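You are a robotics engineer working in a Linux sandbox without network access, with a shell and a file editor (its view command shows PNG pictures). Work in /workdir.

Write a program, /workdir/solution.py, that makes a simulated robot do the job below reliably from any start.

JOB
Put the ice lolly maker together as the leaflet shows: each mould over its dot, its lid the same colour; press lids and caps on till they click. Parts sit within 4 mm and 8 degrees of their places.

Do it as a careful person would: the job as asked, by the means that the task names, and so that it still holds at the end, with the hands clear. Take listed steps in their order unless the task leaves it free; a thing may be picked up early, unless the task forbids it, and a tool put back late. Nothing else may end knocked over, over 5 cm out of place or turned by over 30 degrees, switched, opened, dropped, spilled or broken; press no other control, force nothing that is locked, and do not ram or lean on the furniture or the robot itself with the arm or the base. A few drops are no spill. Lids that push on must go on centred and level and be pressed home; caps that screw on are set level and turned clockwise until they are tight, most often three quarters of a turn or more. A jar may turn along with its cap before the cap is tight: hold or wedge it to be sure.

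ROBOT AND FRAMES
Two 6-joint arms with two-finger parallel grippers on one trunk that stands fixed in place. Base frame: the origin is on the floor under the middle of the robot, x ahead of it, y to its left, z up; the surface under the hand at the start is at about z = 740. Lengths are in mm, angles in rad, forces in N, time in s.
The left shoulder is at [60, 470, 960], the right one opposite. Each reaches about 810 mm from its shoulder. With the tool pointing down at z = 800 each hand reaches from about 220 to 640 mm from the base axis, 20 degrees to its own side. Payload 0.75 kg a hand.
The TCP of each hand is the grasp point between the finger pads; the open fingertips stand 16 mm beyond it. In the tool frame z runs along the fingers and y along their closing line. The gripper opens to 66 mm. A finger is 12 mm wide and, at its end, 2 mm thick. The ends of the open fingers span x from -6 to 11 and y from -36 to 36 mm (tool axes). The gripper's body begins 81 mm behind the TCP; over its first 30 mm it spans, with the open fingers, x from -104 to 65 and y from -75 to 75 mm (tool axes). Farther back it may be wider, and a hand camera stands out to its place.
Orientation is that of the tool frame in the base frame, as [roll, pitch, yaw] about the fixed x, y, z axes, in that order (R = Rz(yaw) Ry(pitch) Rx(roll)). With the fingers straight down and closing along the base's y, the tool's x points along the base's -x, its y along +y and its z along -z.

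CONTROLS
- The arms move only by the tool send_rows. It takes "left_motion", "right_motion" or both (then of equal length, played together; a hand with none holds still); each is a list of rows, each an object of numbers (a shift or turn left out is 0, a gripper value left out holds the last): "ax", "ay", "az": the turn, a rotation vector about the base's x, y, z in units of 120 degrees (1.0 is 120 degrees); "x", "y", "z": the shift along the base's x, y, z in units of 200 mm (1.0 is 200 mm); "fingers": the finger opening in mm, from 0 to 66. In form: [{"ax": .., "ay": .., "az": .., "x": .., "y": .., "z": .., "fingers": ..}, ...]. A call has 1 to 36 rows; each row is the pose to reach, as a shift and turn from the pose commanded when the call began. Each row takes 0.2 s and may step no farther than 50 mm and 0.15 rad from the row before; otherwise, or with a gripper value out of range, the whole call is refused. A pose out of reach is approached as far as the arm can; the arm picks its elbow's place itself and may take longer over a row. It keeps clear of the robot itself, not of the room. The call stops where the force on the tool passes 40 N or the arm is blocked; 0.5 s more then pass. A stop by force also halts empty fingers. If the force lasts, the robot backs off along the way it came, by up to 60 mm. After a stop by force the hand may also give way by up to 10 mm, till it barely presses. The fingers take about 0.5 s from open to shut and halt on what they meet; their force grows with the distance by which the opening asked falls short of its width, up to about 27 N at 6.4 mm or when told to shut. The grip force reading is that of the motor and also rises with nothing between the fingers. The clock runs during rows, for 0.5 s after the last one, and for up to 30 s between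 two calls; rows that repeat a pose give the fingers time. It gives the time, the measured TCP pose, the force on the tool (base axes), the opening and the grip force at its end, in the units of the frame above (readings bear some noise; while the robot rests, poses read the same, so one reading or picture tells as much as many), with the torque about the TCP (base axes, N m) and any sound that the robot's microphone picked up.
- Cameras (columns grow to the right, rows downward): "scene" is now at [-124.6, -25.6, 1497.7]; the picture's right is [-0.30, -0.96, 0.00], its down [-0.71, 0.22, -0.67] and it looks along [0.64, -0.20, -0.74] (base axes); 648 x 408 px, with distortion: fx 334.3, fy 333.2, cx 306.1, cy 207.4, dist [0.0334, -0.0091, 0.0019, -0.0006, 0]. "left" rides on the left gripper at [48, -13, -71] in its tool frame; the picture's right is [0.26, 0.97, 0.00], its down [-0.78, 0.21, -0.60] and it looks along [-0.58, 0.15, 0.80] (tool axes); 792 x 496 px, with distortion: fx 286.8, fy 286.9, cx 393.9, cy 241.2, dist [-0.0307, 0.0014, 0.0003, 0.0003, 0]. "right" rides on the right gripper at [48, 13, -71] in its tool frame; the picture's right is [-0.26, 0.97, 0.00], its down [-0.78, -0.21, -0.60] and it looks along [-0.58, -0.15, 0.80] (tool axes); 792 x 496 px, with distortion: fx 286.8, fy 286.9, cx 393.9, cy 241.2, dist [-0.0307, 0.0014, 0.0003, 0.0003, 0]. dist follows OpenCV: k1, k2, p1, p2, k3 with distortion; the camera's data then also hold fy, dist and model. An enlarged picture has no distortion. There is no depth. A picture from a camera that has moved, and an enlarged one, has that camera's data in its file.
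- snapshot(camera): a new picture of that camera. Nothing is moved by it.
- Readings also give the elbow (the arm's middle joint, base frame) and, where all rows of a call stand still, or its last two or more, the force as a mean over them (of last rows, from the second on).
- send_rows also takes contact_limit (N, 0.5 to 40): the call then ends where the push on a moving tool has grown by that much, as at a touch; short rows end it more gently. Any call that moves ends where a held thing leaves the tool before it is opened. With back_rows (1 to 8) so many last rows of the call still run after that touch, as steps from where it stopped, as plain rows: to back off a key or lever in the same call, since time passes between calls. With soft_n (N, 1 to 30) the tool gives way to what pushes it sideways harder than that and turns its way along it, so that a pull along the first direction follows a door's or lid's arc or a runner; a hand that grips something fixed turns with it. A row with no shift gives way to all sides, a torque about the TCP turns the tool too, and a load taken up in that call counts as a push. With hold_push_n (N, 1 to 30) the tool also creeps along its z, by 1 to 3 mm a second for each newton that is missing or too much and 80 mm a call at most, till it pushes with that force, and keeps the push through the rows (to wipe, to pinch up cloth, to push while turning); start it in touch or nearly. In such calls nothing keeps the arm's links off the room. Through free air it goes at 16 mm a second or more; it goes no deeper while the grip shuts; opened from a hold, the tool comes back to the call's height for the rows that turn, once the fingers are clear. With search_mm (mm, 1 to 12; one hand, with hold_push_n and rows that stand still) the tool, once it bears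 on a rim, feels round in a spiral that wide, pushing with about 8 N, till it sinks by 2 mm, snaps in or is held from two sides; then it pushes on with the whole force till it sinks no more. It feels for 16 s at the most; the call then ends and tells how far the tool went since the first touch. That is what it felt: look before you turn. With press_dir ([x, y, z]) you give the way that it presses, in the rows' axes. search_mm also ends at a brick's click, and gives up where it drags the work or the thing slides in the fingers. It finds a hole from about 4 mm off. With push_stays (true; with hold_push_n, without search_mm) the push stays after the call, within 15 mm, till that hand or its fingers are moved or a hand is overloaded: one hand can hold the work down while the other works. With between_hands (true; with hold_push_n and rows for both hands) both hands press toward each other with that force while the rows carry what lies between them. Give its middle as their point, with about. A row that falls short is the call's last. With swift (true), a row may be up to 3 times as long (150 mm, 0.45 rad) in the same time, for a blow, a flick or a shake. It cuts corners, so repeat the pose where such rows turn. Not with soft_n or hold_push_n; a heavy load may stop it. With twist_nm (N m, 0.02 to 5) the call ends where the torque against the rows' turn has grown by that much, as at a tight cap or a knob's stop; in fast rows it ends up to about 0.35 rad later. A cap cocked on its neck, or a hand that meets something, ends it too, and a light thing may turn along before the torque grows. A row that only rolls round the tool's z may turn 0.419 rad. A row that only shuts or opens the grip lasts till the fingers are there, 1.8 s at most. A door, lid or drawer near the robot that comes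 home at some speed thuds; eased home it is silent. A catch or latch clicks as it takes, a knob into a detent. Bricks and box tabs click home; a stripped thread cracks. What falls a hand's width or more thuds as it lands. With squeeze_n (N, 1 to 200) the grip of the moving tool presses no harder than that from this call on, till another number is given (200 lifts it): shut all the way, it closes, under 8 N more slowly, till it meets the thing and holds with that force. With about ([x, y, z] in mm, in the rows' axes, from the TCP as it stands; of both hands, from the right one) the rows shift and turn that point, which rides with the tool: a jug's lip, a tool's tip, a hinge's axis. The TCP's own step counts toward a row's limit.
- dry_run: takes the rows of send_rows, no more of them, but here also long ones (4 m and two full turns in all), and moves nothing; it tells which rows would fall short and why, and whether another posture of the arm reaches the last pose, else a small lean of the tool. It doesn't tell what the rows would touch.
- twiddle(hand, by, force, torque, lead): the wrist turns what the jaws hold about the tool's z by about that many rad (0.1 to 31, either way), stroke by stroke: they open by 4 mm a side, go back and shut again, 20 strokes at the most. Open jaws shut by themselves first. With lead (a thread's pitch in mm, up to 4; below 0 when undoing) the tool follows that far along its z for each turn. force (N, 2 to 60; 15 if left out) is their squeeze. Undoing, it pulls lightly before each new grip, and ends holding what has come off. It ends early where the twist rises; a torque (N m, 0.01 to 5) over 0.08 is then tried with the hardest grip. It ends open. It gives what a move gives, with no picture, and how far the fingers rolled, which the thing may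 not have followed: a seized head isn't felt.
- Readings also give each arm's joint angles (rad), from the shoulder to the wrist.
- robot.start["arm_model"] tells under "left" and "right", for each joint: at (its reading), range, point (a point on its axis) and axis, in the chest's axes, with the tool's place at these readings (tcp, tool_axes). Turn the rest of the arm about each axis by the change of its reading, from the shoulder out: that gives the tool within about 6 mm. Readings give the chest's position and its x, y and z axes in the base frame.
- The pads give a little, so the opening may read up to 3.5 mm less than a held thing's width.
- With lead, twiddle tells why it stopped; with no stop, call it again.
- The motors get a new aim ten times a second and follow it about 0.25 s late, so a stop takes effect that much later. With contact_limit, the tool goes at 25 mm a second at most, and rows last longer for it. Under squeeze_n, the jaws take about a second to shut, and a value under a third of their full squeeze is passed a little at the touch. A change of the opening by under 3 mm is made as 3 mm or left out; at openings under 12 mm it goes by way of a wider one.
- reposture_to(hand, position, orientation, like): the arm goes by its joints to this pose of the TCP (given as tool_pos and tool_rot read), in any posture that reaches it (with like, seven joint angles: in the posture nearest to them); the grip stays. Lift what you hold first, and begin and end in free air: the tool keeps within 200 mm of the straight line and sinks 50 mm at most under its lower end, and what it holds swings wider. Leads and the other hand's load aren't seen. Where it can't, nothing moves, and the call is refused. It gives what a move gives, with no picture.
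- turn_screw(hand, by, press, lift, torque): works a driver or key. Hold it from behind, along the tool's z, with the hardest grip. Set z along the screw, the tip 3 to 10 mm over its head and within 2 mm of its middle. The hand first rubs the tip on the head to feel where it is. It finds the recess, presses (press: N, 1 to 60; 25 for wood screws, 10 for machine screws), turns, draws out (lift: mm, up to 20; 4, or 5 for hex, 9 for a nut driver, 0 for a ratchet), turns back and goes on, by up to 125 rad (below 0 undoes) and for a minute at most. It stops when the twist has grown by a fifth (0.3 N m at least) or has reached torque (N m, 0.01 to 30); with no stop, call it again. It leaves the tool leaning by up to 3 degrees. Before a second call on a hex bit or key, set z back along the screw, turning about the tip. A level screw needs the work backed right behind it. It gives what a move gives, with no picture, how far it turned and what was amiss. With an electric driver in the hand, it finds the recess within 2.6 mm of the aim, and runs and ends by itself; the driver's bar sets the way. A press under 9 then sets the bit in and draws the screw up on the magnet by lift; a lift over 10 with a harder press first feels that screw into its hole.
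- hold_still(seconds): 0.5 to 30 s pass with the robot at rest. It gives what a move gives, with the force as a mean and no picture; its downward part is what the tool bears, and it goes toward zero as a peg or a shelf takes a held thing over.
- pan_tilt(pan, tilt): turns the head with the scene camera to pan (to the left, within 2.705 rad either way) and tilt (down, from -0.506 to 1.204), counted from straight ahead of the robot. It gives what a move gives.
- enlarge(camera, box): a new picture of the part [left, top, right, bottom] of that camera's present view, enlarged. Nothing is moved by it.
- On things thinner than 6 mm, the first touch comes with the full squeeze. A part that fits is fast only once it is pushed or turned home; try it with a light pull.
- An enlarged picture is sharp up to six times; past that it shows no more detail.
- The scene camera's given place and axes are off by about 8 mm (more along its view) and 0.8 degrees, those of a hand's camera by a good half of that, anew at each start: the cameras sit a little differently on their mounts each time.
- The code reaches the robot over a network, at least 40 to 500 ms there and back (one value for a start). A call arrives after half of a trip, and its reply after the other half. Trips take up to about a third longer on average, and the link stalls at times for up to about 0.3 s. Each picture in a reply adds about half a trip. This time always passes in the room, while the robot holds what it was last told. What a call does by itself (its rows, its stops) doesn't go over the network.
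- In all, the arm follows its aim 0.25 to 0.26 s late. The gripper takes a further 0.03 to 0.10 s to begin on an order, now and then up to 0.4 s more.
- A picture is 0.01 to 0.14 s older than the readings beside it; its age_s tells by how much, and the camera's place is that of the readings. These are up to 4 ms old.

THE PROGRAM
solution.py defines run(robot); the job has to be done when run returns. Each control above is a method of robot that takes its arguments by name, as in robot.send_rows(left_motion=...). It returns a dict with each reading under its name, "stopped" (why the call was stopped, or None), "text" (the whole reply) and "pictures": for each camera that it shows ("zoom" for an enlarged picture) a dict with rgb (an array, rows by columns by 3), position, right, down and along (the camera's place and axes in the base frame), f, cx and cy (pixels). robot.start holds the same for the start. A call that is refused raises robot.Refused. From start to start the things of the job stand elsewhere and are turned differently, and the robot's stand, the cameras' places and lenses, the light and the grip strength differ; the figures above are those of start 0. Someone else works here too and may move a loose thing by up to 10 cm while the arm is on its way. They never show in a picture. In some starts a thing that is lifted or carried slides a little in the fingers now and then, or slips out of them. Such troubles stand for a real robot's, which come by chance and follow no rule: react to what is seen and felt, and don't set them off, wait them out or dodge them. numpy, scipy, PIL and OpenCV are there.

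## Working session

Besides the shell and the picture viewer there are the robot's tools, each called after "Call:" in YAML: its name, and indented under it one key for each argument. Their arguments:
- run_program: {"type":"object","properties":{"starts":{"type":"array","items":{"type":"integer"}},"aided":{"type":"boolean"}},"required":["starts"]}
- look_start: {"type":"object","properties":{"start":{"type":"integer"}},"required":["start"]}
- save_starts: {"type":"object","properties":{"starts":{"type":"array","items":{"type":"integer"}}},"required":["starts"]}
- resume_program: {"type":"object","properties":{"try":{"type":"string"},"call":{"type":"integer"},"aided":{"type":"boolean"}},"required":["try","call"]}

Start 0 reads:
time_s: 0.0
left_tool_pos: [316.0, 158.6, 1027.0]
left_tool_rot: [3.128, -0.009, 3.138]
left_ft_force: [0.9, -0.3, 0.7]
left_moment: [0.03, 0.03, 0.02]
left_opening: 65.9
left_grasp_force: 0.0
left_joint angles: [0.883, 0.162, 0.0, 1.475, 0.0, 1.522, 0.88]
left_elbow: [128.0, 386.9, 1246.1]
right_tool_pos: [328.5, -127.5, 987.6]
right_tool_rot: [-3.131, -0.01, -3.136]
right_ft_force: [-0.2, -1.1, -0.2]
right_moment: [0.01, -0.04, 0.0]
right_opening: 65.9
right_grasp_force: 0.1
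right_joint angles: [0.906, 0.286, 0.0, 1.431, 0.002, 1.44, 0.901]
right_elbow: [147.9, -358.8, 1231.0]
chest position: [-0.0, 0.1, 960.0]
chest axes: [[1.0, 0.0004, 0.0], [-0.0004, 1.0, 0.0], [0.0, 0.0, 1.0]]
head pan, tilt: [-0.3, 0.831]
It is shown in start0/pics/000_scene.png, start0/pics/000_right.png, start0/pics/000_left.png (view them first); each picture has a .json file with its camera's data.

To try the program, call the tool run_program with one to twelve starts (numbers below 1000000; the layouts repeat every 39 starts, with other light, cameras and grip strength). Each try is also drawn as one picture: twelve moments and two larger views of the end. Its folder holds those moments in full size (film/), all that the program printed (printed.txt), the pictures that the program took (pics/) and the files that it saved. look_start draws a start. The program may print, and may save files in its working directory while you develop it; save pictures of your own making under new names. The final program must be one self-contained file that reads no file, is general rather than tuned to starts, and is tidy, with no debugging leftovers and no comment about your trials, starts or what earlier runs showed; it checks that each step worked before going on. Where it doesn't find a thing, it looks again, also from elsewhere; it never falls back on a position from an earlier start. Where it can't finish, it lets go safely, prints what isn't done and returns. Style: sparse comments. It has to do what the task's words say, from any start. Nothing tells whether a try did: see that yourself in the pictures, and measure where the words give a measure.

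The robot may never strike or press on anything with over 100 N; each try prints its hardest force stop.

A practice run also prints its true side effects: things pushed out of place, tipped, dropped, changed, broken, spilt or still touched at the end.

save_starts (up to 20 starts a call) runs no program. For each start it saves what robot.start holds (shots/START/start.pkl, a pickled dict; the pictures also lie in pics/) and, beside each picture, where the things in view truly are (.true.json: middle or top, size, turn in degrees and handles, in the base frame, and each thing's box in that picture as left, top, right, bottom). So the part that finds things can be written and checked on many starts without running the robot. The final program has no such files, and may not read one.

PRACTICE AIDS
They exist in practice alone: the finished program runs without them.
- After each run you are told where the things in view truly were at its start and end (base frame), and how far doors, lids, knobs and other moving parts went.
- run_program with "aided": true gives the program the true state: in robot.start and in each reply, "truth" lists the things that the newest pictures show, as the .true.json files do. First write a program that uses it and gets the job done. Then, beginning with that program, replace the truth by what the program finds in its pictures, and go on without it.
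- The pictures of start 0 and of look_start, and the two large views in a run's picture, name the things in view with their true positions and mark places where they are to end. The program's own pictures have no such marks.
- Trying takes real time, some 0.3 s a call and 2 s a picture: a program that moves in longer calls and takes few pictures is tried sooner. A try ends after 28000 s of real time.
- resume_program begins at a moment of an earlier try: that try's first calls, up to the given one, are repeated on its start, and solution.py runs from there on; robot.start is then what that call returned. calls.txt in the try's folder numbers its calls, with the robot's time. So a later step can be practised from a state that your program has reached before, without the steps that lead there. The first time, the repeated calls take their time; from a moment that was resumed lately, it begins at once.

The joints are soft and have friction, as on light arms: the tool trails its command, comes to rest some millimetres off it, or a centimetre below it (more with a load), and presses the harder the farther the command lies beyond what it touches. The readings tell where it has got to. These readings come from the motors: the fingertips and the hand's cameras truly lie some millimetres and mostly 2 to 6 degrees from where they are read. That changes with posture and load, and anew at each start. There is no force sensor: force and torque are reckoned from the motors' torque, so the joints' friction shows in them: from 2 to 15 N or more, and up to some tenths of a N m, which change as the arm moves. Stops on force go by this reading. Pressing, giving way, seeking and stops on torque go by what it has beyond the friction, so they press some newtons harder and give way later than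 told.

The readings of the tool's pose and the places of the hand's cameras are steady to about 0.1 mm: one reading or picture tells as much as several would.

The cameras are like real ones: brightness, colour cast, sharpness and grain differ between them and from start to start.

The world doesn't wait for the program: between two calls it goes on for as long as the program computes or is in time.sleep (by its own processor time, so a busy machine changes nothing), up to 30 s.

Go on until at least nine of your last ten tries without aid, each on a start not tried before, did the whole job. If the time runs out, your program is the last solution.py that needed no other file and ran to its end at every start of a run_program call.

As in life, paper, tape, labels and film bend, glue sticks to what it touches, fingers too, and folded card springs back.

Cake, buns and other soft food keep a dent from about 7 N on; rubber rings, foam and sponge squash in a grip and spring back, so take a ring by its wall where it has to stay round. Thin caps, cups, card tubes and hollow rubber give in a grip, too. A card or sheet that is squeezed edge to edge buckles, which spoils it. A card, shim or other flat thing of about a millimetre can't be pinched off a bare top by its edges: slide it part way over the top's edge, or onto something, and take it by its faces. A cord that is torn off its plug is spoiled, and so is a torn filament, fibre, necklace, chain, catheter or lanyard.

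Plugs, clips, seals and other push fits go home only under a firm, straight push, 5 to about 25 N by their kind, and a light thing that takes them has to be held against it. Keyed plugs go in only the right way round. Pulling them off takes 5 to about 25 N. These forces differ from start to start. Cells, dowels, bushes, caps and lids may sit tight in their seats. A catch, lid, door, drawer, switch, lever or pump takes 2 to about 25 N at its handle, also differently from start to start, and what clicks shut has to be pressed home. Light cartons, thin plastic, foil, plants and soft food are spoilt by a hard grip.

```bash
cd /workdir; ls -laR . | head -50; cat start0/pics/*.json; nproc; free -g; python3 -V
```

```text
.:
total 16
drwxr-xr-x  4 agent agent 4096 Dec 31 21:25 .
drwxr-xr-x 22 root  root  4096 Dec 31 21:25 ..
drwxr-xr-x  2 agent agent 4096 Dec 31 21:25 pics
drwxr-xr-x  3 agent agent 4096 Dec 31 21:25 start0

./pics:
total 8
drwxr-xr-x 2 agent agent 4096 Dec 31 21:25 .
drwxr-xr-x 4 agent agent 4096 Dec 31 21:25 ..

./start0:
total 12
drwxr-xr-x 3 agent agent 4096 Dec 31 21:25 .
drwxr-xr-x 4 agent agent 4096 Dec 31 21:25 ..
drwxr-xr-x 2 agent agent 4096 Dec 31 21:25 pics

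./start0/pics:
total 1344
drwxr-xr-x 2 agent agent   4096 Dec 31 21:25 .
drwxr-xr-x 3 agent agent   4096 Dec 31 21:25 ..
-rw-r--r-- 1 agent agent    274 Jan  1  1970 000_left.json
-rw-r--r-- 1 agent agent 479167 Jan  1  1970 000_left.png
-rw-r--r-- 1 agent agent    275 Jan  1  1970 000_right.json
-rw-r--r-- 1 agent agent 503865 Jan  1  1970 000_right.png
-rw-r--r-- 1 agent agent    277 Jan  1  1970 000_scene.json
-rw-r--r-- 1 agent agent 367286 Jan  1  1970 000_scene.png
{"position": [268.2, 144.2, 1098.7], "right": [-0.2521, 0.9676, 0.0156], "down": [0.7824, 0.1944, 0.5916], "along": [0.5693, 0.1613, -0.8061], "f": 286.8, "cx": 393.9, "cy": 241.2, "fy": 286.9, "dist": [-0.0307, 0.0014, 0.0003, 0.0003, 0], "model": "radial", "age_s": 0.028}{"position": [281.0, -113.3, 1058.4], "right": [0.2529, 0.9674, -0.0139], "down": [0.7833, -0.1963, 0.5898], "along": [0.5679, -0.16, -0.8075], "f": 286.8, "cx": 393.9, "cy": 241.2, "fy": 286.9, "dist": [-0.0307, 0.0014, 0.0003, 0.0003, 0], "model": "radial", "age_s": 0.046}{"position": [-124.6, -25.6, 1497.7], "right": [-0.2957, -0.9553, 0.0], "down": [-0.7052, 0.2183, -0.6746], "along": [0.6444, -0.1995, -0.7382], "f": 334.3, "cx": 306.1, "cy": 207.4, "fy": 333.2, "dist": [0.0334, -0.0091, 0.0019, -0.0006, 0], "model": "radial", "age_s": 0.047}2
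               total        used        free      shared  buff/cache   available
Mem:               3           0           3           0           0           3
Swap:              0           0           0
Python 3.13.15
```

View /workdir/start0/pics/000_scene.png

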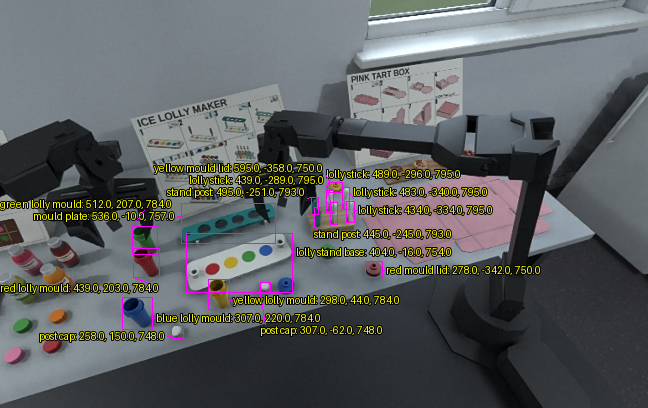

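View /workdir/start0/pics/000_right.png

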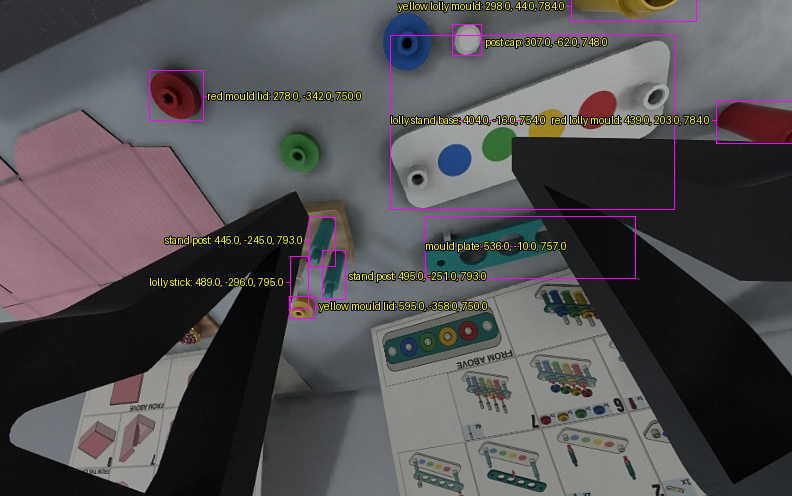

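View /workdir/start0/pics/000_left.png

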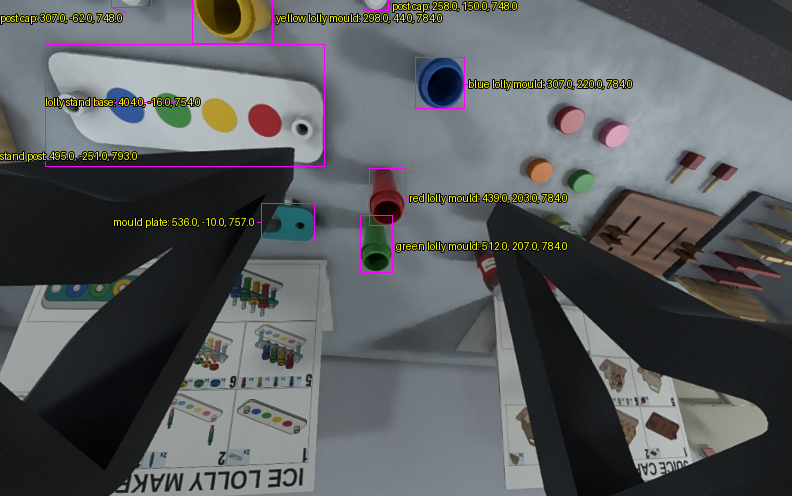

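```bash
cd /workdir; cat > solution.py <<'E'
import numpy as np, pickle
from PIL import Image
def run(robot):
    s=robot.start
    for k,v in s.items():
        if k not in('pictures',): print(k, v)
    print({k:{a:(b if a!='rgb' else b.shape) for a,b in v.items()} for k,v in s['pictures'].items()})
    r=robot.enlarge(camera='scene',box=[120,70,300,190])
    print(r['text']); print(r.keys())
    r=robot.enlarge(camera='right',box=[360,260,700,496])
    r=robot.enlarge(camera='scene',box=[120,170,400,350])
    r=robot.enlarge(camera='scene',box=[290,160,390,260])
    print([m for m in dir(robot) if not m.startswith('_')])
E
```

```text
(no output)
```

Call:
run_program:
  starts: [0]
  aided: true

```text
start 0: the program ran to its end; ended at 2 s after 4 calls; force stops 0; side effects: none; picture: runs/001_start0/film.png
truly, at the start (base frame, mm): lolly stand base middle [404.0, -16.0, 754.0], turned -83.0 degrees; mould plate middle [536.0, -10.0, 757.0], turned -85.0 degrees; stand post middle [445.0, -245.0, 793.0], turned -97.0 degrees; stand post middle [495.0, -251.0, 793.0], turned -97.0 degrees; red lolly mould middle [439.0, 203.0, 784.0], turned -131.0 degrees; lolly stick middle [439.0, -289.0, 795.0], turned -97.0 degrees; yellow lolly mould middle [298.0, 44.0, 784.0], turned 167.0 degrees; lolly stick middle [434.0, -334.0, 795.0], turned -97.0 degrees; green lolly mould middle [512.0, 207.0, 784.0], turned 94.0 degrees; lolly stick middle [489.0, -296.0, 795.0], turned -97.0 degrees; blue lolly mould middle [307.0, 220.0, 784.0], turned -66.0 degrees; lolly stick middle [483.0, -340.0, 795.0], turned -97.0 degrees; post cap middle [307.0, -62.0, 748.0], turned -80.0 degrees; post cap middle [258.0, 150.0, 748.0], turned -128.0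 degrees; red mould lid middle [278.0, -342.0, 750.0], turned -144.0 degrees; yellow mould lid middle [595.0, -358.0, 750.0], turned 102.0 degrees
truly, at the end (base frame, mm): lolly stand base middle [404.0, -16.0, 754.0], turned -83.0 degrees; mould plate middle [536.0, -10.0, 757.0], turned -85.0 degrees; stand post middle [445.0, -245.0, 793.0], turned -97.0 degrees; stand post middle [495.0, -251.0, 793.0], turned -97.0 degrees; red lolly mould middle [439.0, 203.0, 784.0], turned -131.0 degrees; lolly stick middle [439.0, -289.0, 795.0], turned -97.0 degrees; yellow lolly mould middle [298.0, 44.0, 784.0], turned 167.0 degrees; lolly stick middle [434.0, -334.0, 795.0], turned -97.0 degrees; green lolly mould middle [512.0, 207.0, 784.0], turned 94.0 degrees; lolly stick middle [489.0, -296.0, 795.0], turned -97.0 degrees; blue lolly mould middle [307.0, 220.0, 784.0], turned -66.0 degrees; lolly stick middle [483.0, -340.0, 795.0], turned -97.0 degrees; post cap middle [307.0, -62.0, 748.0], turned -80.0 degrees; post cap middle [258.0, 150.0, 748.0], turned -128.0 degrees; red mould lid middle [278.0, -342.0, 750.0], turned -144.0 degrees; yellow mould lid middle [595.0, -358.0, 750.0], turned 102.0 degrees
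.0], [60.0, 470.0, 0.0], [60.0, 470.0, 0.0], [127.9, 387.2, 286.5], [254.6, 233.0, 273.4], [317.9, 155.9, 266.8], [316.8, 157.3, 162.1]], 'axis': [[0.0, 0.0, -1.0], [0.7729, 0.6345, 0.0], [0.0, 0.0, 0.0], [0.7729, 0.6345, 0.0], [-0.6331, 0.7712, 0.0657], [0.7729, 0.6345, 0.0005], [0.0103, -0.0133, 0.9999]], 'slides': [False, False, False, False, False, False, False], 'tcp': [315.9, 158.5, 67.1], 'tool_axes': [[-1.0, 0.0032, 0.0095], [0.0034, 0.9999, 0.0133], [-0.0095, 0.0133, -0.9999]]}, 'right': {'at': [0.9053, 0.28554, 0.0, 1.43169, 0.00209, 1.44042, 0.90007], 'range': [[-3.05433, 3.05433], [-1.81514, 1.22173], [0.0, 0.0], [0.03491, 3.10669], [-3.05433, 3.05433], [-1.8326, 2.19911], [-3.05433, 3.05433]], 'point': [[60.0, -470.0, -48.0], [60.0, -470.0, 0.0], [60.0, -470.0, 0.0], [147.4, -358.6, 271.1], [269.6, -203.0, 241.9], [330.7, -125.1, 227.3], [329.5, -126.3, 122.6]], 'axis': [[0.0, 0.0, 1.0], [-0.7866, 0.6175, 0.0], [0.0, 0.0, 0.0], [-0.7866, 0.6175, 0.0], [0.6109, 0.7782, -0.1458], [-0.7864, 0.6177, 0.0021], [-0.0115, -0.0113, -0.9999]], 'slides': [False, False, False, False, False, False, False], 'tcp': [328.5, -127.4, 27.6], 'tool_axes': [[-0.9999, -0.0041, 0.0108], [-0.0042, 0.9999, -0.0113], [-0.0108, -0.0113, -0.9999]]}}
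{'scene': {'position': array([-124.6,  -25.6, 1497.7]), 'right': array([-0.2957, -0.9553,  0.    ]), 'down': array([-0.7052,  0.2183, -0.6746]), 'along': array([ 0.6444, -0.1995, -0.7382]), 'f': 334.3, 'cx': 306.1, 'cy': 207.4, 'fy': 333.2, 'dist': array([ 0.0334, -0.0091,  0.0019, -0.0006,  0.    ]), 'model': 'radial', 'age_s': 0.047, 'rgb': (408, 648, 3)}, 'right': {'position': array([ 281. , -113.3, 1058.4]), 'right': array([ 0.2529,  0.9674, -0.0139]), 'down': array([ 0.7833, -0.1963,  0.5898]), 'along': array([ 0.5679, -0.16  , -0.8075]), 'f': 286.8, 'cx': 393.9, 'cy': 241.2, 'fy': 286.9, 'dist': array([-0.0307,  0.0014,  0.0003,  0.0003,  0.    ]), 'model': 'radial', 'age_s': 0.046, 'rgb': (496, 792, 3)}, 'left': {'position': array([ 268.2,  144.2, 1098.7]), 'right': array([-0.2521,  0.9676,  0.0156]), 'down': array([0.7824, 0.1944, 0.5916]), 'along': array([ 0.5693,  0.1613, -0.8061]), 'f': 286.8, 'cx': 393.9, 'cy': 241.2, 'fy': 286.9, 'dist': array([-0.0307,  0.0014,  0.0003,  0.0003,  0.    ]), 'model': 'radial', 'age_s': 0.028, 'rgb': (496, 792, 3)}}
3.42 times; it has an f, cx and cy of its own
dict_keys(['stopped', 'text', '3.42 times; it has an f, cx and cy of its own', 'truth', 'pictures'])
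['Refused', 'start']
```

Call:
save_starts:
  starts: [0,1,2,3,4,5,6,7,8,9,10,11,12,13,14,15,16,17,18,19]

```text
shots/0: start.pkl, pics/000_scene.true.json, pics/000_right.true.json, pics/000_left.true.json
shots/1: start.pkl, pics/000_scene.true.json, pics/000_right.true.json, pics/000_left.true.json
shots/2: start.pkl, pics/000_scene.true.json, pics/000_right.true.json, pics/000_left.true.json
shots/3: start.pkl, pics/000_scene.true.json, pics/000_right.true.json, pics/000_left.true.json
shots/4: start.pkl, pics/000_scene.true.json, pics/000_right.true.json, pics/000_left.true.json
shots/5: start.pkl, pics/000_scene.true.json, pics/000_right.true.json, pics/000_left.true.json
shots/6: start.pkl, pics/000_scene.true.json, pics/000_right.true.json, pics/000_left.true.json
shots/7: start.pkl, pics/000_scene.true.json, pics/000_right.true.json, pics/000_left.true.json
shots/8: start.pkl, pics/000_scene.true.json, pics/000_right.true.json, pics/000_left.true.json
shots/9: start.pkl, pics/000_scene.true.json, pics/000_right.true.json, pics/000_left.true.json
shots/10: start.pkl, pics/000_scene.true.json, pics/000_right.true.json, pics/000_left.true.json
shots/11: start.pkl, pics/000_scene.true.json, pics/000_right.true.json, pics/000_left.true.json
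shots/12: start.pkl, pics/000_scene.true.json, pics/000_right.true.json, pics/000_left.true.json
shots/13: start.pkl, pics/000_scene.true.json, pics/000_right.true.json, pics/000_left.true.json
shots/14: start.pkl, pics/000_scene.true.json, pics/000_right.true.json, pics/000_left.true.json
shots/15: start.pkl, pics/000_scene.true.json, pics/000_right.true.json, pics/000_left.true.json
shots/16: start.pkl, pics/000_scene.true.json, pics/000_right.true.json, pics/000_left.true.json
shots/17: start.pkl, pics/000_scene.true.json, pics/000_right.true.json, pics/000_left.true.json
shots/18: start.pkl, pics/000_scene.true.json, pics/000_right.true.json, pics/000_left.true.json
shots/19: start.pkl, pics/000_scene.true.json, pics/000_right.true.json, pics/000_left.true.json
```

```bash
cd /workdir; ls -R runs | head -50; head -c 5000 runs/001_start0/printed.txt; echo; cat shots/0/pics/000_scene.true.json; cat runs/001_start0/calls.txt
```

```text
runs:
001_start0

runs/001_start0:
calls.txt
film
film.png
pics
printed.txt
solution.py

runs/001_start0/film:
00_0s.png
01_0s.png
02_0s.png
03_0s.png
04_0s.png
05_0s.png
06_2s.png
07_2s.png
08_2s.png
09_2s.png
10_2s.png
11_2s.png

runs/001_start0/pics:
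000_left.json
000_left.png
000_right.json
000_right.png
000_scene.json
000_scene.png
001_zoom.json
001_zoom.png
002_zoom.json
002_zoom.png
003_zoom.json
003_zoom.png
004_zoom.json
004_zoom.png
stopped None
text time_s: 0.0
left_tool_pos: [316.0, 158.6, 1027.0]
left_tool_rot: [3.128, -0.009, 3.138]
left_ft_force: [0.9, -0.3, 0.7]
left_moment: [0.03, 0.03, 0.02]
left_opening: 65.9
left_grasp_force: 0.0
left_joint angles: [0.883, 0.162, 0.0, 1.475, 0.0, 1.522, 0.88]
left_elbow: [128.0, 386.9, 1246.1]
right_tool_pos: [328.5, -127.5, 987.6]
right_tool_rot: [-3.131, -0.01, -3.136]
right_ft_force: [-0.2, -1.1, -0.2]
right_moment: [0.01, -0.04, 0.0]
right_opening: 65.9
right_grasp_force: 0.1
right_joint angles: [0.906, 0.286, 0.0, 1.431, 0.002, 1.44, 0.901]
right_elbow: [147.9, -358.8, 1231.0]
chest position: [-0.0, 0.1, 960.0]
chest axes: [[1.0, 0.0004, 0.0], [-0.0004, 1.0, 0.0], [0.0, 0.0, 1.0]]
head pan, tilt: [-0.3, 0.831]
time_s 0.0
left_tool_pos [316.0, 158.6, 1027.0]
left_tool_rot [3.128, -0.009, 3.138]
left_ft_force [0.9, -0.3, 0.7]
left_moment [0.03, 0.03, 0.02]
left_opening 65.9
left_grasp_force 0.0
left_joint angles [0.883, 0.162, 0.0, 1.475, 0.0, 1.522, 0.88]
left_elbow [128.0, 386.9, 1246.1]
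right_tool_pos [328.5, -127.5, 987.6]
right_tool_rot [-3.131, -0.01, -3.136]
right_ft_force [-0.2, -1.1, -0.2]
right_moment [0.01, -0.04, 0.0]
right_opening 65.9
right_grasp_force 0.1
right_joint angles [0.906, 0.286, 0.0, 1.431, 0.002, 1.44, 0.901]
right_elbow [147.9, -358.8, 1231.0]
chest position [-0.0, 0.1, 960.0]
chest axes [[1.0, 0.0004, 0.0], [-0.0004, 1.0, 0.0], [0.0, 0.0, 1.0]]
head pan, tilt [-0.3, 0.831]
truth [{'name': 'lolly stand base', 'centre': [404.0, -16.0, 754.0], 'size': [270.0, 90.0, 28.0], 'yaw': -83.0, 'tilt': 0, 'foot_top_z': [740.0, 768.0]}, {'name': 'mould plate', 'centre': [536.0, -10.0, 757.0], 'size': [266.0, 56.0, 7.0], 'yaw': -85.0, 'tilt': 0, 'foot_top_z': [754.0, 761.0]}, {'name': 'stand post', 'centre': [445.0, -245.0, 793.0], 'size': [18.0, 18.0, 88.0], 'yaw': -97.0, 'tilt': 0, 'foot_top_z': [749.0, 837.0]}, {'name': 'stand post', 'centre': [495.0, -251.0, 793.0], 'size': [18.0, 18.0, 88.0], 'yaw': -97.0, 'tilt': 0, 'foot_top_z': [749.0, 837.0]}, {'name': 'red lolly mould', 'centre': [439.0, 203.0, 784.0], 'size': [41.0, 41.0, 88.0], 'yaw': -131.0, 'tilt': 0, 'foot_top_z': [740.0, 828.0]}, {'name': 'lolly stick', 'centre': [439.0, -289.0, 795.0], 'size': [18.0, 18.0, 102.0], 'yaw': -97.0, 'tilt': 0, 'foot_top_z': [744.0, 846.0]}, {'name': 'yellow lolly mould', 'centre': [298.0, 44.0, 784.0], 'size': [41.0, 41.0, 88.0], 'yaw': 167.0, 'tilt': 0, 'foot_top_z': [740.0, 828.0]}, {'name': 'lolly stick', 'centre': [434.0, -334.0, 795.0], 'size': [18.0, 18.0, 102.0], 'yaw': -97.0, 'tilt': 0, 'foot_top_z': [744.0, 846.0]}, {'name': 'green lolly mould', 'centre': [512.0, 207.0, 784.0], 'size': [41.0, 41.0, 88.0], 'yaw': 94.0, 'tilt': 0, 'foot_top_z': [740.0, 828.0]}, {'name': 'lolly stick', 'centre': [489.0, -296.0, 795.0], 'size': [18.0, 18.0, 102.0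], 'yaw': -97.0, 'tilt': 0, 'foot_top_z': [744.0, 846.0]}, {'name': 'blue lolly mould', 'centre': [307.0, 220.0, 784.0], 'size': [41.0, 41.0, 88.0], 'yaw': -66.0, 'tilt': 0, 'foot_top_z': [740.0, 828.0]}, {'name': 'lolly stick', 'centre': [483.0, -340.0, 795.0], 'size': [18.0, 18.0, 102.0], 'yaw': -97.0, 'tilt': 0, 'foot_top_z': [744.0, 846.0]}, {'name': 'post cap', 'centre': [307.0, -62.0, 748.0], 'size': [22.0, 22.0, 17.0], 'yaw': -80.0, 'tilt': 0, 'foot_top_z': [740.0, 757.0]}, {'name': 'post cap', 'centre': [258.0, 150.0, 748.0], 'size': [22.0, 22.0, 17.0], 'yaw': -128.0, 'tilt': 0, 'foot_top_z': [740.0, 757.0]}, {'name': 'red mould lid', 'centre': [278.0, -342.0, 750.0], 'size': [42.0, 41.0, 20.0], 'yaw': -144.0, 'tilt': 0, 'foot_top_z': [740.0, 760.0]}, {'name': 'yellow mould lid', 'centre': [595.0, -358.0, 750.0], 'size': [42.0, 41.0, 20.0], 'yaw': 102.0, 'tilt': 0, 'foot_top_z': [740.0, 760.0]}]
arm_model {'left': {'at': [0.88349, 0.16179, 0.0, 1.4748, -0.00052, 1.52193, 0.8793], 'range': [[-3.05433, 3.05433], [-1.81514, 1.22173], [0.0, 0.0], [0.03491, 3.10669], [-3.05433, 3.05433], [-1.8326, 2.19911], [-3.05433, 3.05433]], 'point': [[60.0, 470.0, -48.0], [60.0, 470.0, 0.0], [60.0, 470.0, 0.0], [127.9, 387.2, 286.5], [254.6, 233.0, 273.4], [317.9, 155.9, 266.8], [316.8, 157.3, 162.1]], 'axis': [[0.0, 0.0, -1.0], [0.7729, 0.6345, 0.0], [0.0, 0.0, 0.0], [0.7729, 0.6345, 0.0], [-0.6331, 0.7712, 0.0657], [0.7729, 0.6345, 0.0005], [0.0103, -0.0133, 0.9999]], 'slides': [False, False, False, False, False, False, False], 'tcp': [315.9, 158.5, 67.1], 'tool_axes': [[-1.0, 0.0032, 0.0095], [0.0034, 0.9999, 0.0133], [-0.0095, 0.0133, -0.9999]]}, 'right': {'at': [0.9053, 0.28554, 0.0, 1.43169, 0.00209, 1.44042, 0.90007], 'range': [[-3.05433, 3.05433], [-1.81514, 1.22173], [0.0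, 0.0], [0.03491, 3.10669], [-3.05433, 3.05433], [-1.8326, 2.19911], [-3.05433, 3.05433]], 'point': [[60.0, -470.0, -48.0], [60.0, -470.0, 0.0], [60.0, -470.0, 0.0], [147.4, -358.6, 271.1], [269.6, -203.0, 241.9], [330.7, -125.1, 227.3], [329.5, -126.3, 122.6]], 'axis': [[0.0, 0.0, 1.0], [-0.7866, 0.6175, 0.0], [0.0, 0.0, 0.0], [-0.7866, 0.6175, 0.0], [0.6109, 0.7782,
{"time_s": 0.0, "things": [{"name": "lolly stand base", "centre": [404.0, -16.0, 754.0], "size": [270.0, 90.0, 28.0], "yaw": -83.0, "tilt": 0, "foot_top_z": [740.0, 768.0], "box": [186, 233, 292, 292]}, {"name": "mould plate", "centre": [536.0, -10.0, 757.0], "size": [266.0, 56.0, 7.0], "yaw": -85.0, "tilt": 0, "foot_top_z": [754.0, 761.0], "box": [181, 203, 275, 243]}, {"name": "stand post", "centre": [445.0, -245.0, 793.0], "size": [18.0, 18.0, 88.0], "yaw": -97.0, "tilt": 0, "foot_top_z": [749.0, 837.0], "box": [314, 207, 321, 227]}, {"name": "stand post", "centre": [495.0, -251.0, 793.0], "size": [18.0, 18.0, 88.0], "yaw": -97.0, "tilt": 0, "foot_top_z": [749.0, 837.0], "box": [311, 197, 318, 214]}, {"name": "red lolly mould", "centre": [439.0, 203.0, 784.0], "size": [41.0, 41.0, 88.0], "yaw": -131.0, "tilt": 0, "foot_top_z": [740.0, 828.0], "box": [133, 248, 159, 277]}, {"name": "lolly stick", "centre": [439.0, -289.0, 795.0], "size": [18.0, 18.0, 102.0], "yaw": -97.0, "tilt": 0, "foot_top_z": [744.0, 846.0], "box": [330, 202, 337, 224]}, {"name": "yellow lolly mould", "centre": [298.0, 44.0, 784.0], "size": [41.0, 41.0, 88.0], "yaw": 167.0, "tilt": 0, "foot_top_z": [740.0, 828.0], "box": [208, 279, 229, 309]}, {"name": "lolly stick", "centre": [434.0, -334.0, 795.0], "size": [18.0, 18.0, 102.0], "yaw": -97.0, "tilt": 0, "foot_top_z": [744.0, 846.0], "box": [346, 201, 354, 222]}, {"name": "green lolly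 mould", "centre": [512.0, 207.0, 784.0], "size": [41.0, 41.0, 88.0], "yaw": 94.0, "tilt": 0, "foot_top_z": [740.0, 828.0], "box": [132, 226, 157, 254]}, {"name": "lolly stick", "centre": [489.0, -296.0, 795.0], "size": [18.0, 18.0, 102.0], "yaw": -97.0, "tilt": 0, "foot_top_z": [744.0, 846.0], "box": [326, 190, 333, 212]}, {"name": "blue lolly mould", "centre": [307.0, 220.0, 784.0], "size": [41.0, 41.0, 88.0], "yaw": -66.0, "tilt": 0, "foot_top_z": [740.0, 828.0], "box": [122, 297, 152, 329]}, {"name": "lolly stick", "centre": [483.0, -340.0, 795.0], "size": [18.0, 18.0, 102.0], "yaw": -97.0, "tilt": 0, "foot_top_z": [744.0, 846.0], "box": [342, 187, 349, 209]}, {"name": "post cap", "centre": [307.0, -62.0, 748.0], "size": [22.0, 22.0, 17.0], "yaw": -80.0, "tilt": 0, "foot_top_z": [740.0, 757.0], "box": [260, 282, 270, 293]}, {"name": "post cap", "centre": [258.0, 150.0, 748.0], "size": [22.0, 22.0, 17.0], "yaw": -128.0, "tilt": 0, "foot_top_z": [740.0, 757.0], "box": [171, 325, 183, 338]}, {"name": "red mould lid", "centre": [278.0, -342.0, 750.0], "size": [42.0, 41.0, 20.0], "yaw": -144.0, "tilt": 0, "foot_top_z": [740.0, 760.0], "box": [365, 261, 382, 277]}, {"name": "yellow mould lid", "centre": [595.0, -358.0, 750.0], "size": [42.0, 41.0, 20.0], "yaw": 102.0, "tilt": 0, "foot_top_z": [740.0, 760.0], "box": [329, 182, 342, 192]}]}1 0.2 s enlarge
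2 0.6 s enlarge
3 1.0 s enlarge
4 1.4 s enlarge
```

View /workdir/runs/001_start0/pics/001_zoom.png

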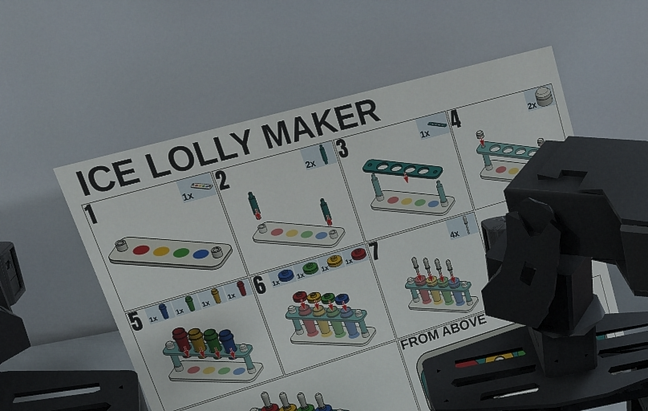

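View /workdir/runs/001_start0/pics/002_zoom.png

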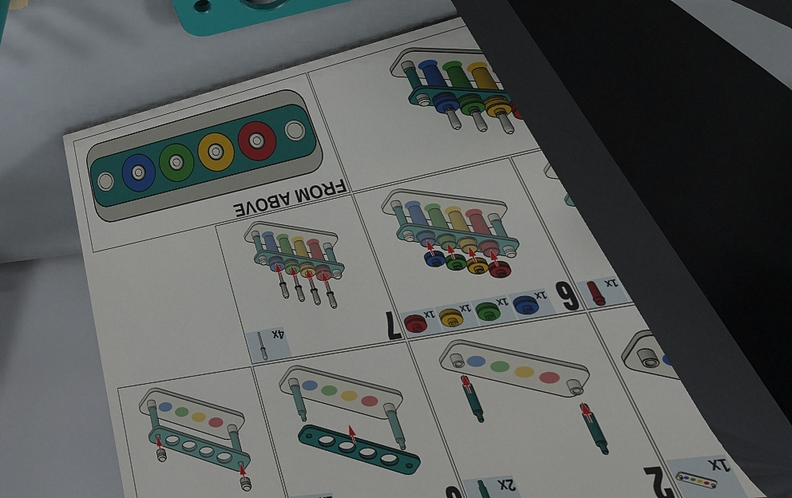

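View /workdir/runs/001_start0/pics/003_zoom.png

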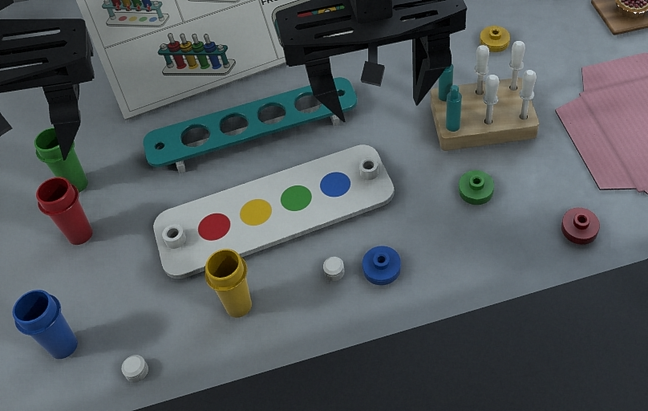

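View /workdir/runs/001_start0/pics/004_zoom.png

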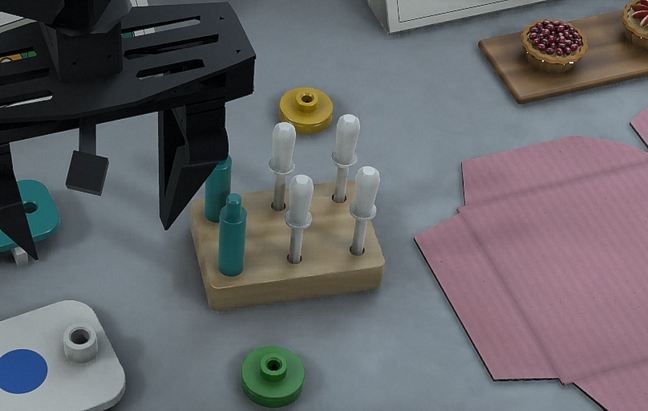

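View /workdir/runs/001_start0/film.png

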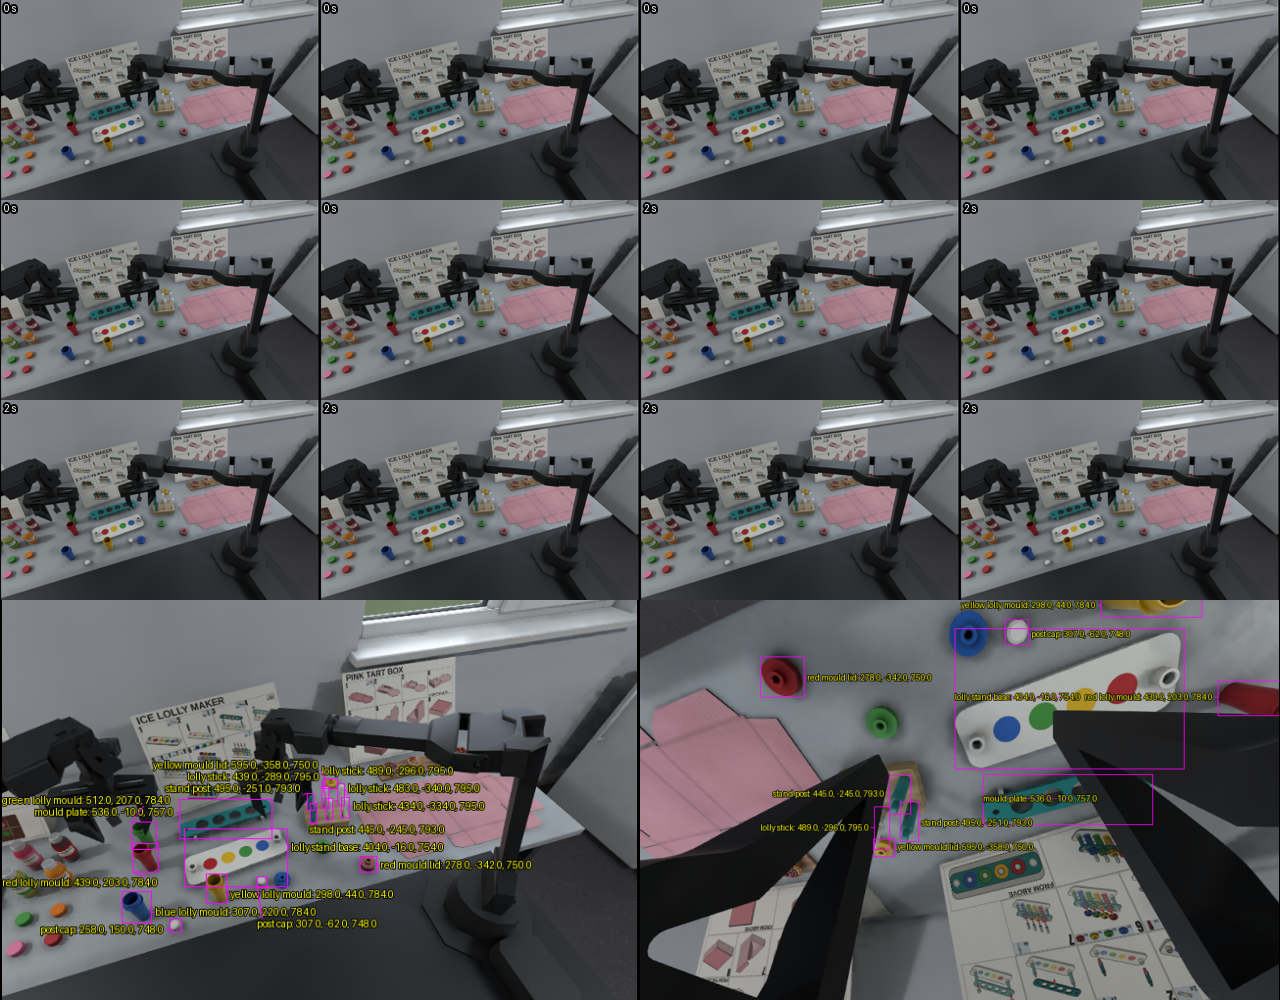

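```bash
cd /workdir; cat > mont.py <<'E'
import sys
from PIL import Image, ImageDraw
def mont(files,out,cols=2,scale=1.0,labels=None):
    ims=[Image.open(f).convert('RGB') if isinstance(f,str) else Image.fromarray(f) for f in files]
    ims=[i.resize((int(i.width*scale),int(i.height*scale)),Image.LANCZOS) for i in ims]
    w=max(i.width for i in ims);h=max(i.height for i in ims)
    rows=(len(ims)+cols-1)//cols
    M=Image.new('RGB',(w*cols,h*rows))
    d=ImageDraw.Draw(M)
    for k,i in enumerate(ims):
        M.paste(i,((k%cols)*w,(k//cols)*h))
        t=labels[k] if labels else (files[k][-30:] if isinstance(files[k],str) else str(k))
        d.text(((k%cols)*w+3,(k//cols)*h+3),t,fill=(255,255,0))
    M.save(out)
if __name__=='__main__':
    mont(sys.argv[4:],sys.argv[1],int(sys.argv[2]),float(sys.argv[3]))
E
mkdir -p v; python3 mont.py v/a.png 3 1 shots/{1,2,3,4,5,6,7,8,9}/pics/000_scene.png;  python3 mont.py v/b.png 3 1 shots/{10,11,12,13,14,15,16,17,18}/pics/000_scene.png
python3 - <<'E'
import pickle,json
for s in range(20):
    th={}
    for c in('scene','left','right'):
        for t in json.load(open(f'shots/{s}/pics/000_{c}.true.json'))['things']:
            th[(t['name'],tuple(t['centre']))]=t
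    st=pickle.load(open(f'shots/{s}/start.pkl','rb'))
    print(s,len(th),st['head pan, tilt'],st['left_tool_pos'],st['right_tool_pos'])
    print('   ',' | '.join(f"{k[0].replace('lolly ','').replace('stand ','')} {k[1][0]:.0f},{k[1][1]:.0f},{k[1][2]:.0f}"+(f" y{t['yaw']:.0f} {t['size']}" if 'base' in k[0] or 'plate' in k[0] else '') for k,t in sorted(th.items())))
E
```

```text
0 16 [-0.3, 0.831] [316.0, 158.6, 1027.0] [328.5, -127.5, 987.6]
    blue mould 307,220,784 | green mould 512,207,784 | base 404,-16,754 y-83 [270.0, 90.0, 28.0] | stick 434,-334,795 | stick 439,-289,795 | stick 483,-340,795 | stick 489,-296,795 | mould plate 536,-10,757 y-85 [266.0, 56.0, 7.0] | post cap 258,150,748 | post cap 307,-62,748 | red mould 439,203,784 | red mould lid 278,-342,750 | post 445,-245,793 | post 495,-251,793 | yellow mould 298,44,784 | yellow mould lid 595,-358,750
1 16 [0.049, 1.082] [316.8, 156.0, 1043.1] [335.2, -109.4, 1043.7]
    blue mould 425,201,784 | green mould 521,137,784 | base 418,-51,754 y-96 [270.0, 90.0, 28.0] | stick 471,-292,795 | stick 479,-336,795 | stick 520,-282,795 | stick 528,-326,795 | mould plate 539,-67,757 y-90 [266.0, 56.0, 7.0] | post cap 250,140,748 | post cap 512,199,748 | red mould 289,285,784 | red mould lid 283,-278,750 | post 462,-248,793 | post 511,-238,793 | yellow mould 292,42,784 | yellow mould lid 373,-343,750
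2 16 [0.227, 0.756] [471.1, 360.8, 1011.8] [283.6, -48.2, 1027.1]
    blue mould 348,136,784 | green mould 582,308,784 | base 471,-11,754 y-100 [270.0, 90.0, 28.0] | stick 489,-292,795 | stick 502,-335,795 | stick 537,-277,795 | stick 550,-321,795 | mould plate 603,-8,757 y-87 [266.0, 56.0, 7.0] | post cap 363,60,748 | post cap 376,14,748 | red mould 548,226,784 | red mould lid 320,-213,750 | post 477,-248,793 | post 525,-234,793 | yellow mould 429,333,784 | yellow mould lid 683,-206,750
3 16 [-0.386, 0.956] [283.4, 53.9, 1066.7] [414.7, -306.6, 1065.2]
    blue mould 539,186,784 | green mould 680,196,784 | base 487,-124,754 y-91 [270.0, 90.0, 28.0] | stick 504,-345,795 | stick 508,-390,795 | stick 554,-340,795 | stick 558,-385,795 | mould plate 599,-110,757 y-88 [266.0, 56.0, 7.0] | post cap 303,-124,748 | post cap 369,-225,748 | red mould 417,86,784 | red mould lid 362,-426,750 | post 500,-300,793 | post 549,-296,793 | yellow mould 684,65,784 | yellow mould lid 617,-457,750
4 16 [0.136, 1.004] [389.5, 148.7, 972.8] [333.1, -114.8, 1037.2]
    blue mould 618,221,784 | green mould 359,298,784 | base 415,-69,754 y-91 [270.0, 90.0, 28.0] | stick 399,-337,795 | stick 400,-292,795 | stick 449,-338,795 | stick 450,-293,795 | mould plate 546,-123,757 y-93 [266.0, 56.0, 7.0] | post cap 330,-230,748 | post cap 365,182,748 | red mould 581,129,784 | red mould lid 264,-317,750 | post 401,-247,793 | post 451,-248,793 | yellow mould 458,137,784 | yellow mould lid 311,-166,750
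5 16 [-0.182, 1.038] [278.7, 75.7, 1077.9] [321.8, -144.7, 1003.9]
    blue mould 413,80,784 | green mould 616,231,784 | base 427,-113,754 y-90 [270.0, 90.0, 28.0] | stick 428,-387,795 | stick 447,-428,795 | stick 474,-366,795 | stick 493,-407,795 | mould plate 549,-149,757 y-99 [266.0, 56.0, 7.0] | post cap 334,-53,748 | post cap 352,103,748 | red mould 291,40,784 | red mould lid 299,-412,750 | post 409,-346,793 | post 455,-325,793 | yellow mould 553,67,784 | yellow mould lid 615,-428,750
6 16 [-0.258, 0.705] [324.4, 139.1, 1025.1] [331.5, -120.9, 1043.4]
    blue mould 474,206,784 | green mould 361,167,784 | base 525,-70,754 y-88 [270.0, 90.0, 28.0] | stick 566,-354,795 | stick 579,-311,795 | stick 613,-369,795 | stick 627,-326,795 | mould plate 631,-66,757 y-90 [266.0, 56.0, 7.0] | post cap 374,19,748 | post cap 470,99,748 | red mould 530,284,784 | red mould lid 395,-69,750 | post 593,-268,793 | post 640,-283,793 | yellow mould 554,129,784 | yellow mould lid 490,-318,750
7 16 [0.171, 0.892] [349.5, 227.1, 986.2] [273.4, -92.4, 1076.3]
    blue mould 345,289,784 | green mould 331,157,784 | base 477,16,754 y-93 [270.0, 90.0, 28.0] | stick 524,-275,795 | stick 526,-230,795 | stick 574,-277,795 | stick 575,-232,795 | mould plate 597,33,757 y-79 [266.0, 56.0, 7.0] | post cap 364,86,748 | post cap 427,256,748 | red mould 496,330,784 | red mould lid 419,-273,750 | post 528,-185,793 | post 577,-187,793 | yellow mould 497,252,784 | yellow mould lid 323,-175,750
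8 16 [0.232, 1.03] [453.3, 328.0, 989.8] [341.8, -84.1, 1005.4]
    blue mould 332,272,784 | green mould 496,274,784 | base 471,-18,754 y-89 [270.0, 90.0, 28.0] | stick 515,-297,795 | stick 537,-336,795 | stick 559,-273,795 | stick 581,-312,795 | mould plate 573,34,757 y-90 [266.0, 56.0, 7.0] | post cap 296,208,748 | post cap 379,-67,748 | red mould 691,232,784 | red mould lid 379,-232,750 | post 494,-257,793 | post 537,-233,793 | yellow mould 408,223,784 | yellow mould lid 647,-194,750
9 16 [-0.199, 0.984] [371.0, 190.6, 1000.1] [427.8, -750.9, 944.3]
    blue mould 287,86,784 | green mould 282,276,784 | base 434,-1,754 y-93 [270.0, 90.0, 28.0] | stick 490,-280,795 | stick 494,-235,795 | stick 540,-284,795 | stick 543,-239,795 | mould plate 547,6,757 y-90 [266.0, 56.0, 7.0] | post cap 321,-72,748 | post cap 420,-178,748 | red mould 491,234,784 | red mould lid 524,-353,750 | post 497,-190,793 | post 547,-194,793 | yellow mould 307,170,784 | yellow mould lid 409,-288,750
10 16 [0.103, 0.901] [313.3, 163.3, 1046.4] [272.2, -94.5, 1054.1]
    blue mould 441,233,784 | green mould 611,248,784 | base 404,39,754 y-88 [270.0, 90.0, 28.0] | stick 460,-267,795 | stick 461,-312,795 | stick 510,-265,795 | stick 511,-310,795 | mould plate 552,-36,757 y-94 [266.0, 56.0, 7.0] | post cap 265,-38,748 | post cap 328,284,748 | red mould 518,312,784 | red mould lid 328,-217,750 | post 459,-222,793 | post 509,-220,793 | yellow mould 284,24,784 | yellow mould lid 280,-120,750
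11 16 [0.199, 1.038] [368.4, 196.7, 993.6] [330.2, -122.7, 980.3]
    blue mould 293,47,784 | green mould 505,240,784 | base 418,-71,754 y-88 [270.0, 90.0, 28.0] | stick 515,-335,795 | stick 525,-379,795 | stick 564,-325,795 | stick 574,-369,795 | mould plate 537,-94,757 y-92 [266.0, 56.0, 7.0] | post cap 524,124,748 | post cap 581,197,748 | red mould 363,131,784 | red mould lid 287,-362,750 | post 506,-291,793 | post 555,-281,793 | yellow mould 430,216,784 | yellow mould lid 257,-147,750
12 16 [-0.159, 0.939] [320.3, 150.0, 1059.7] [338.5, -701.5, 1012.6]
    blue mould 353,223,784 | green mould 518,180,784 | base 480,-27,754 y-95 [270.0, 90.0, 28.0] | stick 528,-250,795 | stick 531,-295,795 | stick 578,-247,795 | stick 581,-292,795 | mould plate 624,22,757 y-93 [266.0, 56.0, 7.0] | post cap 307,-232,748 | post cap 357,107,748 | red mould 363,0,784 | red mould lid 411,-307,750 | post 525,-205,793 | post 575,-202,793 | yellow mould 640,211,784 | yellow mould lid 363,-175,750
13 16 [-0.182, 0.805] [329.0, 127.1, 1001.5] [261.3, -123.4, 1074.3]
    blue mould 466,228,784 | green mould 292,-69,784 | base 476,35,754 y-95 [270.0, 90.0, 28.0] | stick 463,-210,795 | stick 465,-255,795 | stick 513,-208,795 | stick 515,-253,795 | mould plate 587,12,757 y-89 [266.0, 56.0, 7.0] | post cap 322,75,748 | post cap 435,-308,748 | red mould 372,229,784 | red mould lid 349,-141,750 | post 461,-165,793 | post 511,-163,793 | yellow mould 302,302,784 | yellow mould lid 496,-321,750
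14 16 [-0.066, 1.011] [389.2, 149.4, 975.0] [317.3, -724.7, 1020.7]
    blue mould 568,177,784 | green mould 317,35,784 | base 474,0,754 y-81 [270.0, 90.0, 28.0] | stick 488,-284,795 | stick 491,-239,795 | stick 538,-287,795 | stick 541,-242,795 | mould plate 623,-20,757 y-102 [266.0, 56.0, 7.0] | post cap 379,-170,748 | post cap 420,-226,748 | red mould 545,273,784 | red mould lid 678,-318,750 | post 495,-194,793 | post 545,-198,793 | yellow mould 396,234,784 | yellow mould lid 425,-342,750
15 16 [0.019, 0.829] [403.4, 292.6, 981.3] [281.1, -63.5, 1048.0]
    blue mould 520,260,784 | green mould 302,60,784 | base 428,-37,754 y-92 [270.0, 90.0, 28.0] | stick 428,-290,795 | stick 436,-334,795 | stick 477,-281,795 | stick 485,-325,795 | mould plate 534,-54,757 y-93 [266.0, 56.0, 7.0] | post cap 353,-285,748 | post cap 435,189,748 | red mould 297,237,784 | red mould lid 611,-278,750 | post 419,-246,793 | post 468,-236,793 | yellow mould 569,160,784 | yellow mould lid 342,-348,750
16 16 [-0.187, 0.789] [320.8, 148.6, 1033.4] [333.7, -708.7, 1059.1]
    blue mould 368,198,784 | green mould 469,192,784 | base 514,-49,754 y-83 [270.0, 90.0, 28.0] | stick 565,-329,795 | stick 579,-372,795 | stick 613,-314,795 | stick 627,-357,795 | mould plate 640,-55,757 y-90 [266.0, 56.0, 7.0] | post cap 407,-129,748 | post cap 720,-259,748 | red mould 542,140,784 | red mould lid 452,-369,750 | post 552,-287,793 | post 599,-271,793 | yellow mould 615,173,784 | yellow mould lid 365,-395,750
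17 16 [-0.216, 1.009] [387.5, 221.4, 1026.0] [343.3, -79.0, 973.5]
    blue mould 325,141,784 | green mould 432,238,784 | base 432,-54,754 y-96 [270.0, 90.0, 28.0] | stick 511,-276,795 | stick 514,-321,795 | stick 561,-272,795 | stick 564,-317,795 | mould plate 554,-50,757 y-83 [266.0, 56.0, 7.0] | post cap 306,45,748 | post cap 576,115,748 | red mould 546,263,784 | red mould lid 303,-34,750 | post 508,-231,793 | post 558,-227,793 | yellow mould 473,157,784 | yellow mould lid 260,-325,750
18 16 [-0.288, 1.026] [326.7, 134.1, 1009.0] [439.6, -277.2, 1018.0]
    blue mould 424,124,784 | green mould 309,-40,784 | base 451,-93,754 y91 [270.0, 90.0, 28.0] | stick 508,-409,795 | stick 510,-364,795 | stick 558,-411,795 | stick 560,-366,795 | mould plate 614,-47,757 y-83 [266.0, 56.0, 7.0] | post cap 446,-288,748 | post cap 486,149,748 | red mould 371,230,784 | red mould lid 322,-373,750 | post 511,-319,793 | post 561,-321,793 | yellow mould 323,87,784 | yellow mould lid 402,-413,750
19 16 [0.023, 1.072] [328.5, 129.3, 1035.7] [326.9, -132.7, 1053.2]
    blue mould 547,231,784 | green mould 473,140,784 | base 427,-44,754 y-85 [270.0, 90.0, 28.0] | stick 401,-307,795 | stick 413,-350,795 | stick 450,-294,795 | stick 461,-338,795 | mould plate 564,-20,757 y-92 [266.0, 56.0, 7.0] | post cap 337,-35,748 | post cap 511,-204,748 | red mould 315,22,784 | red mould lid 289,-303,750 | post 390,-263,793 | post 439,-251,793 | yellow mould 282,165,784 | yellow mould lid 329,-228,750
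```

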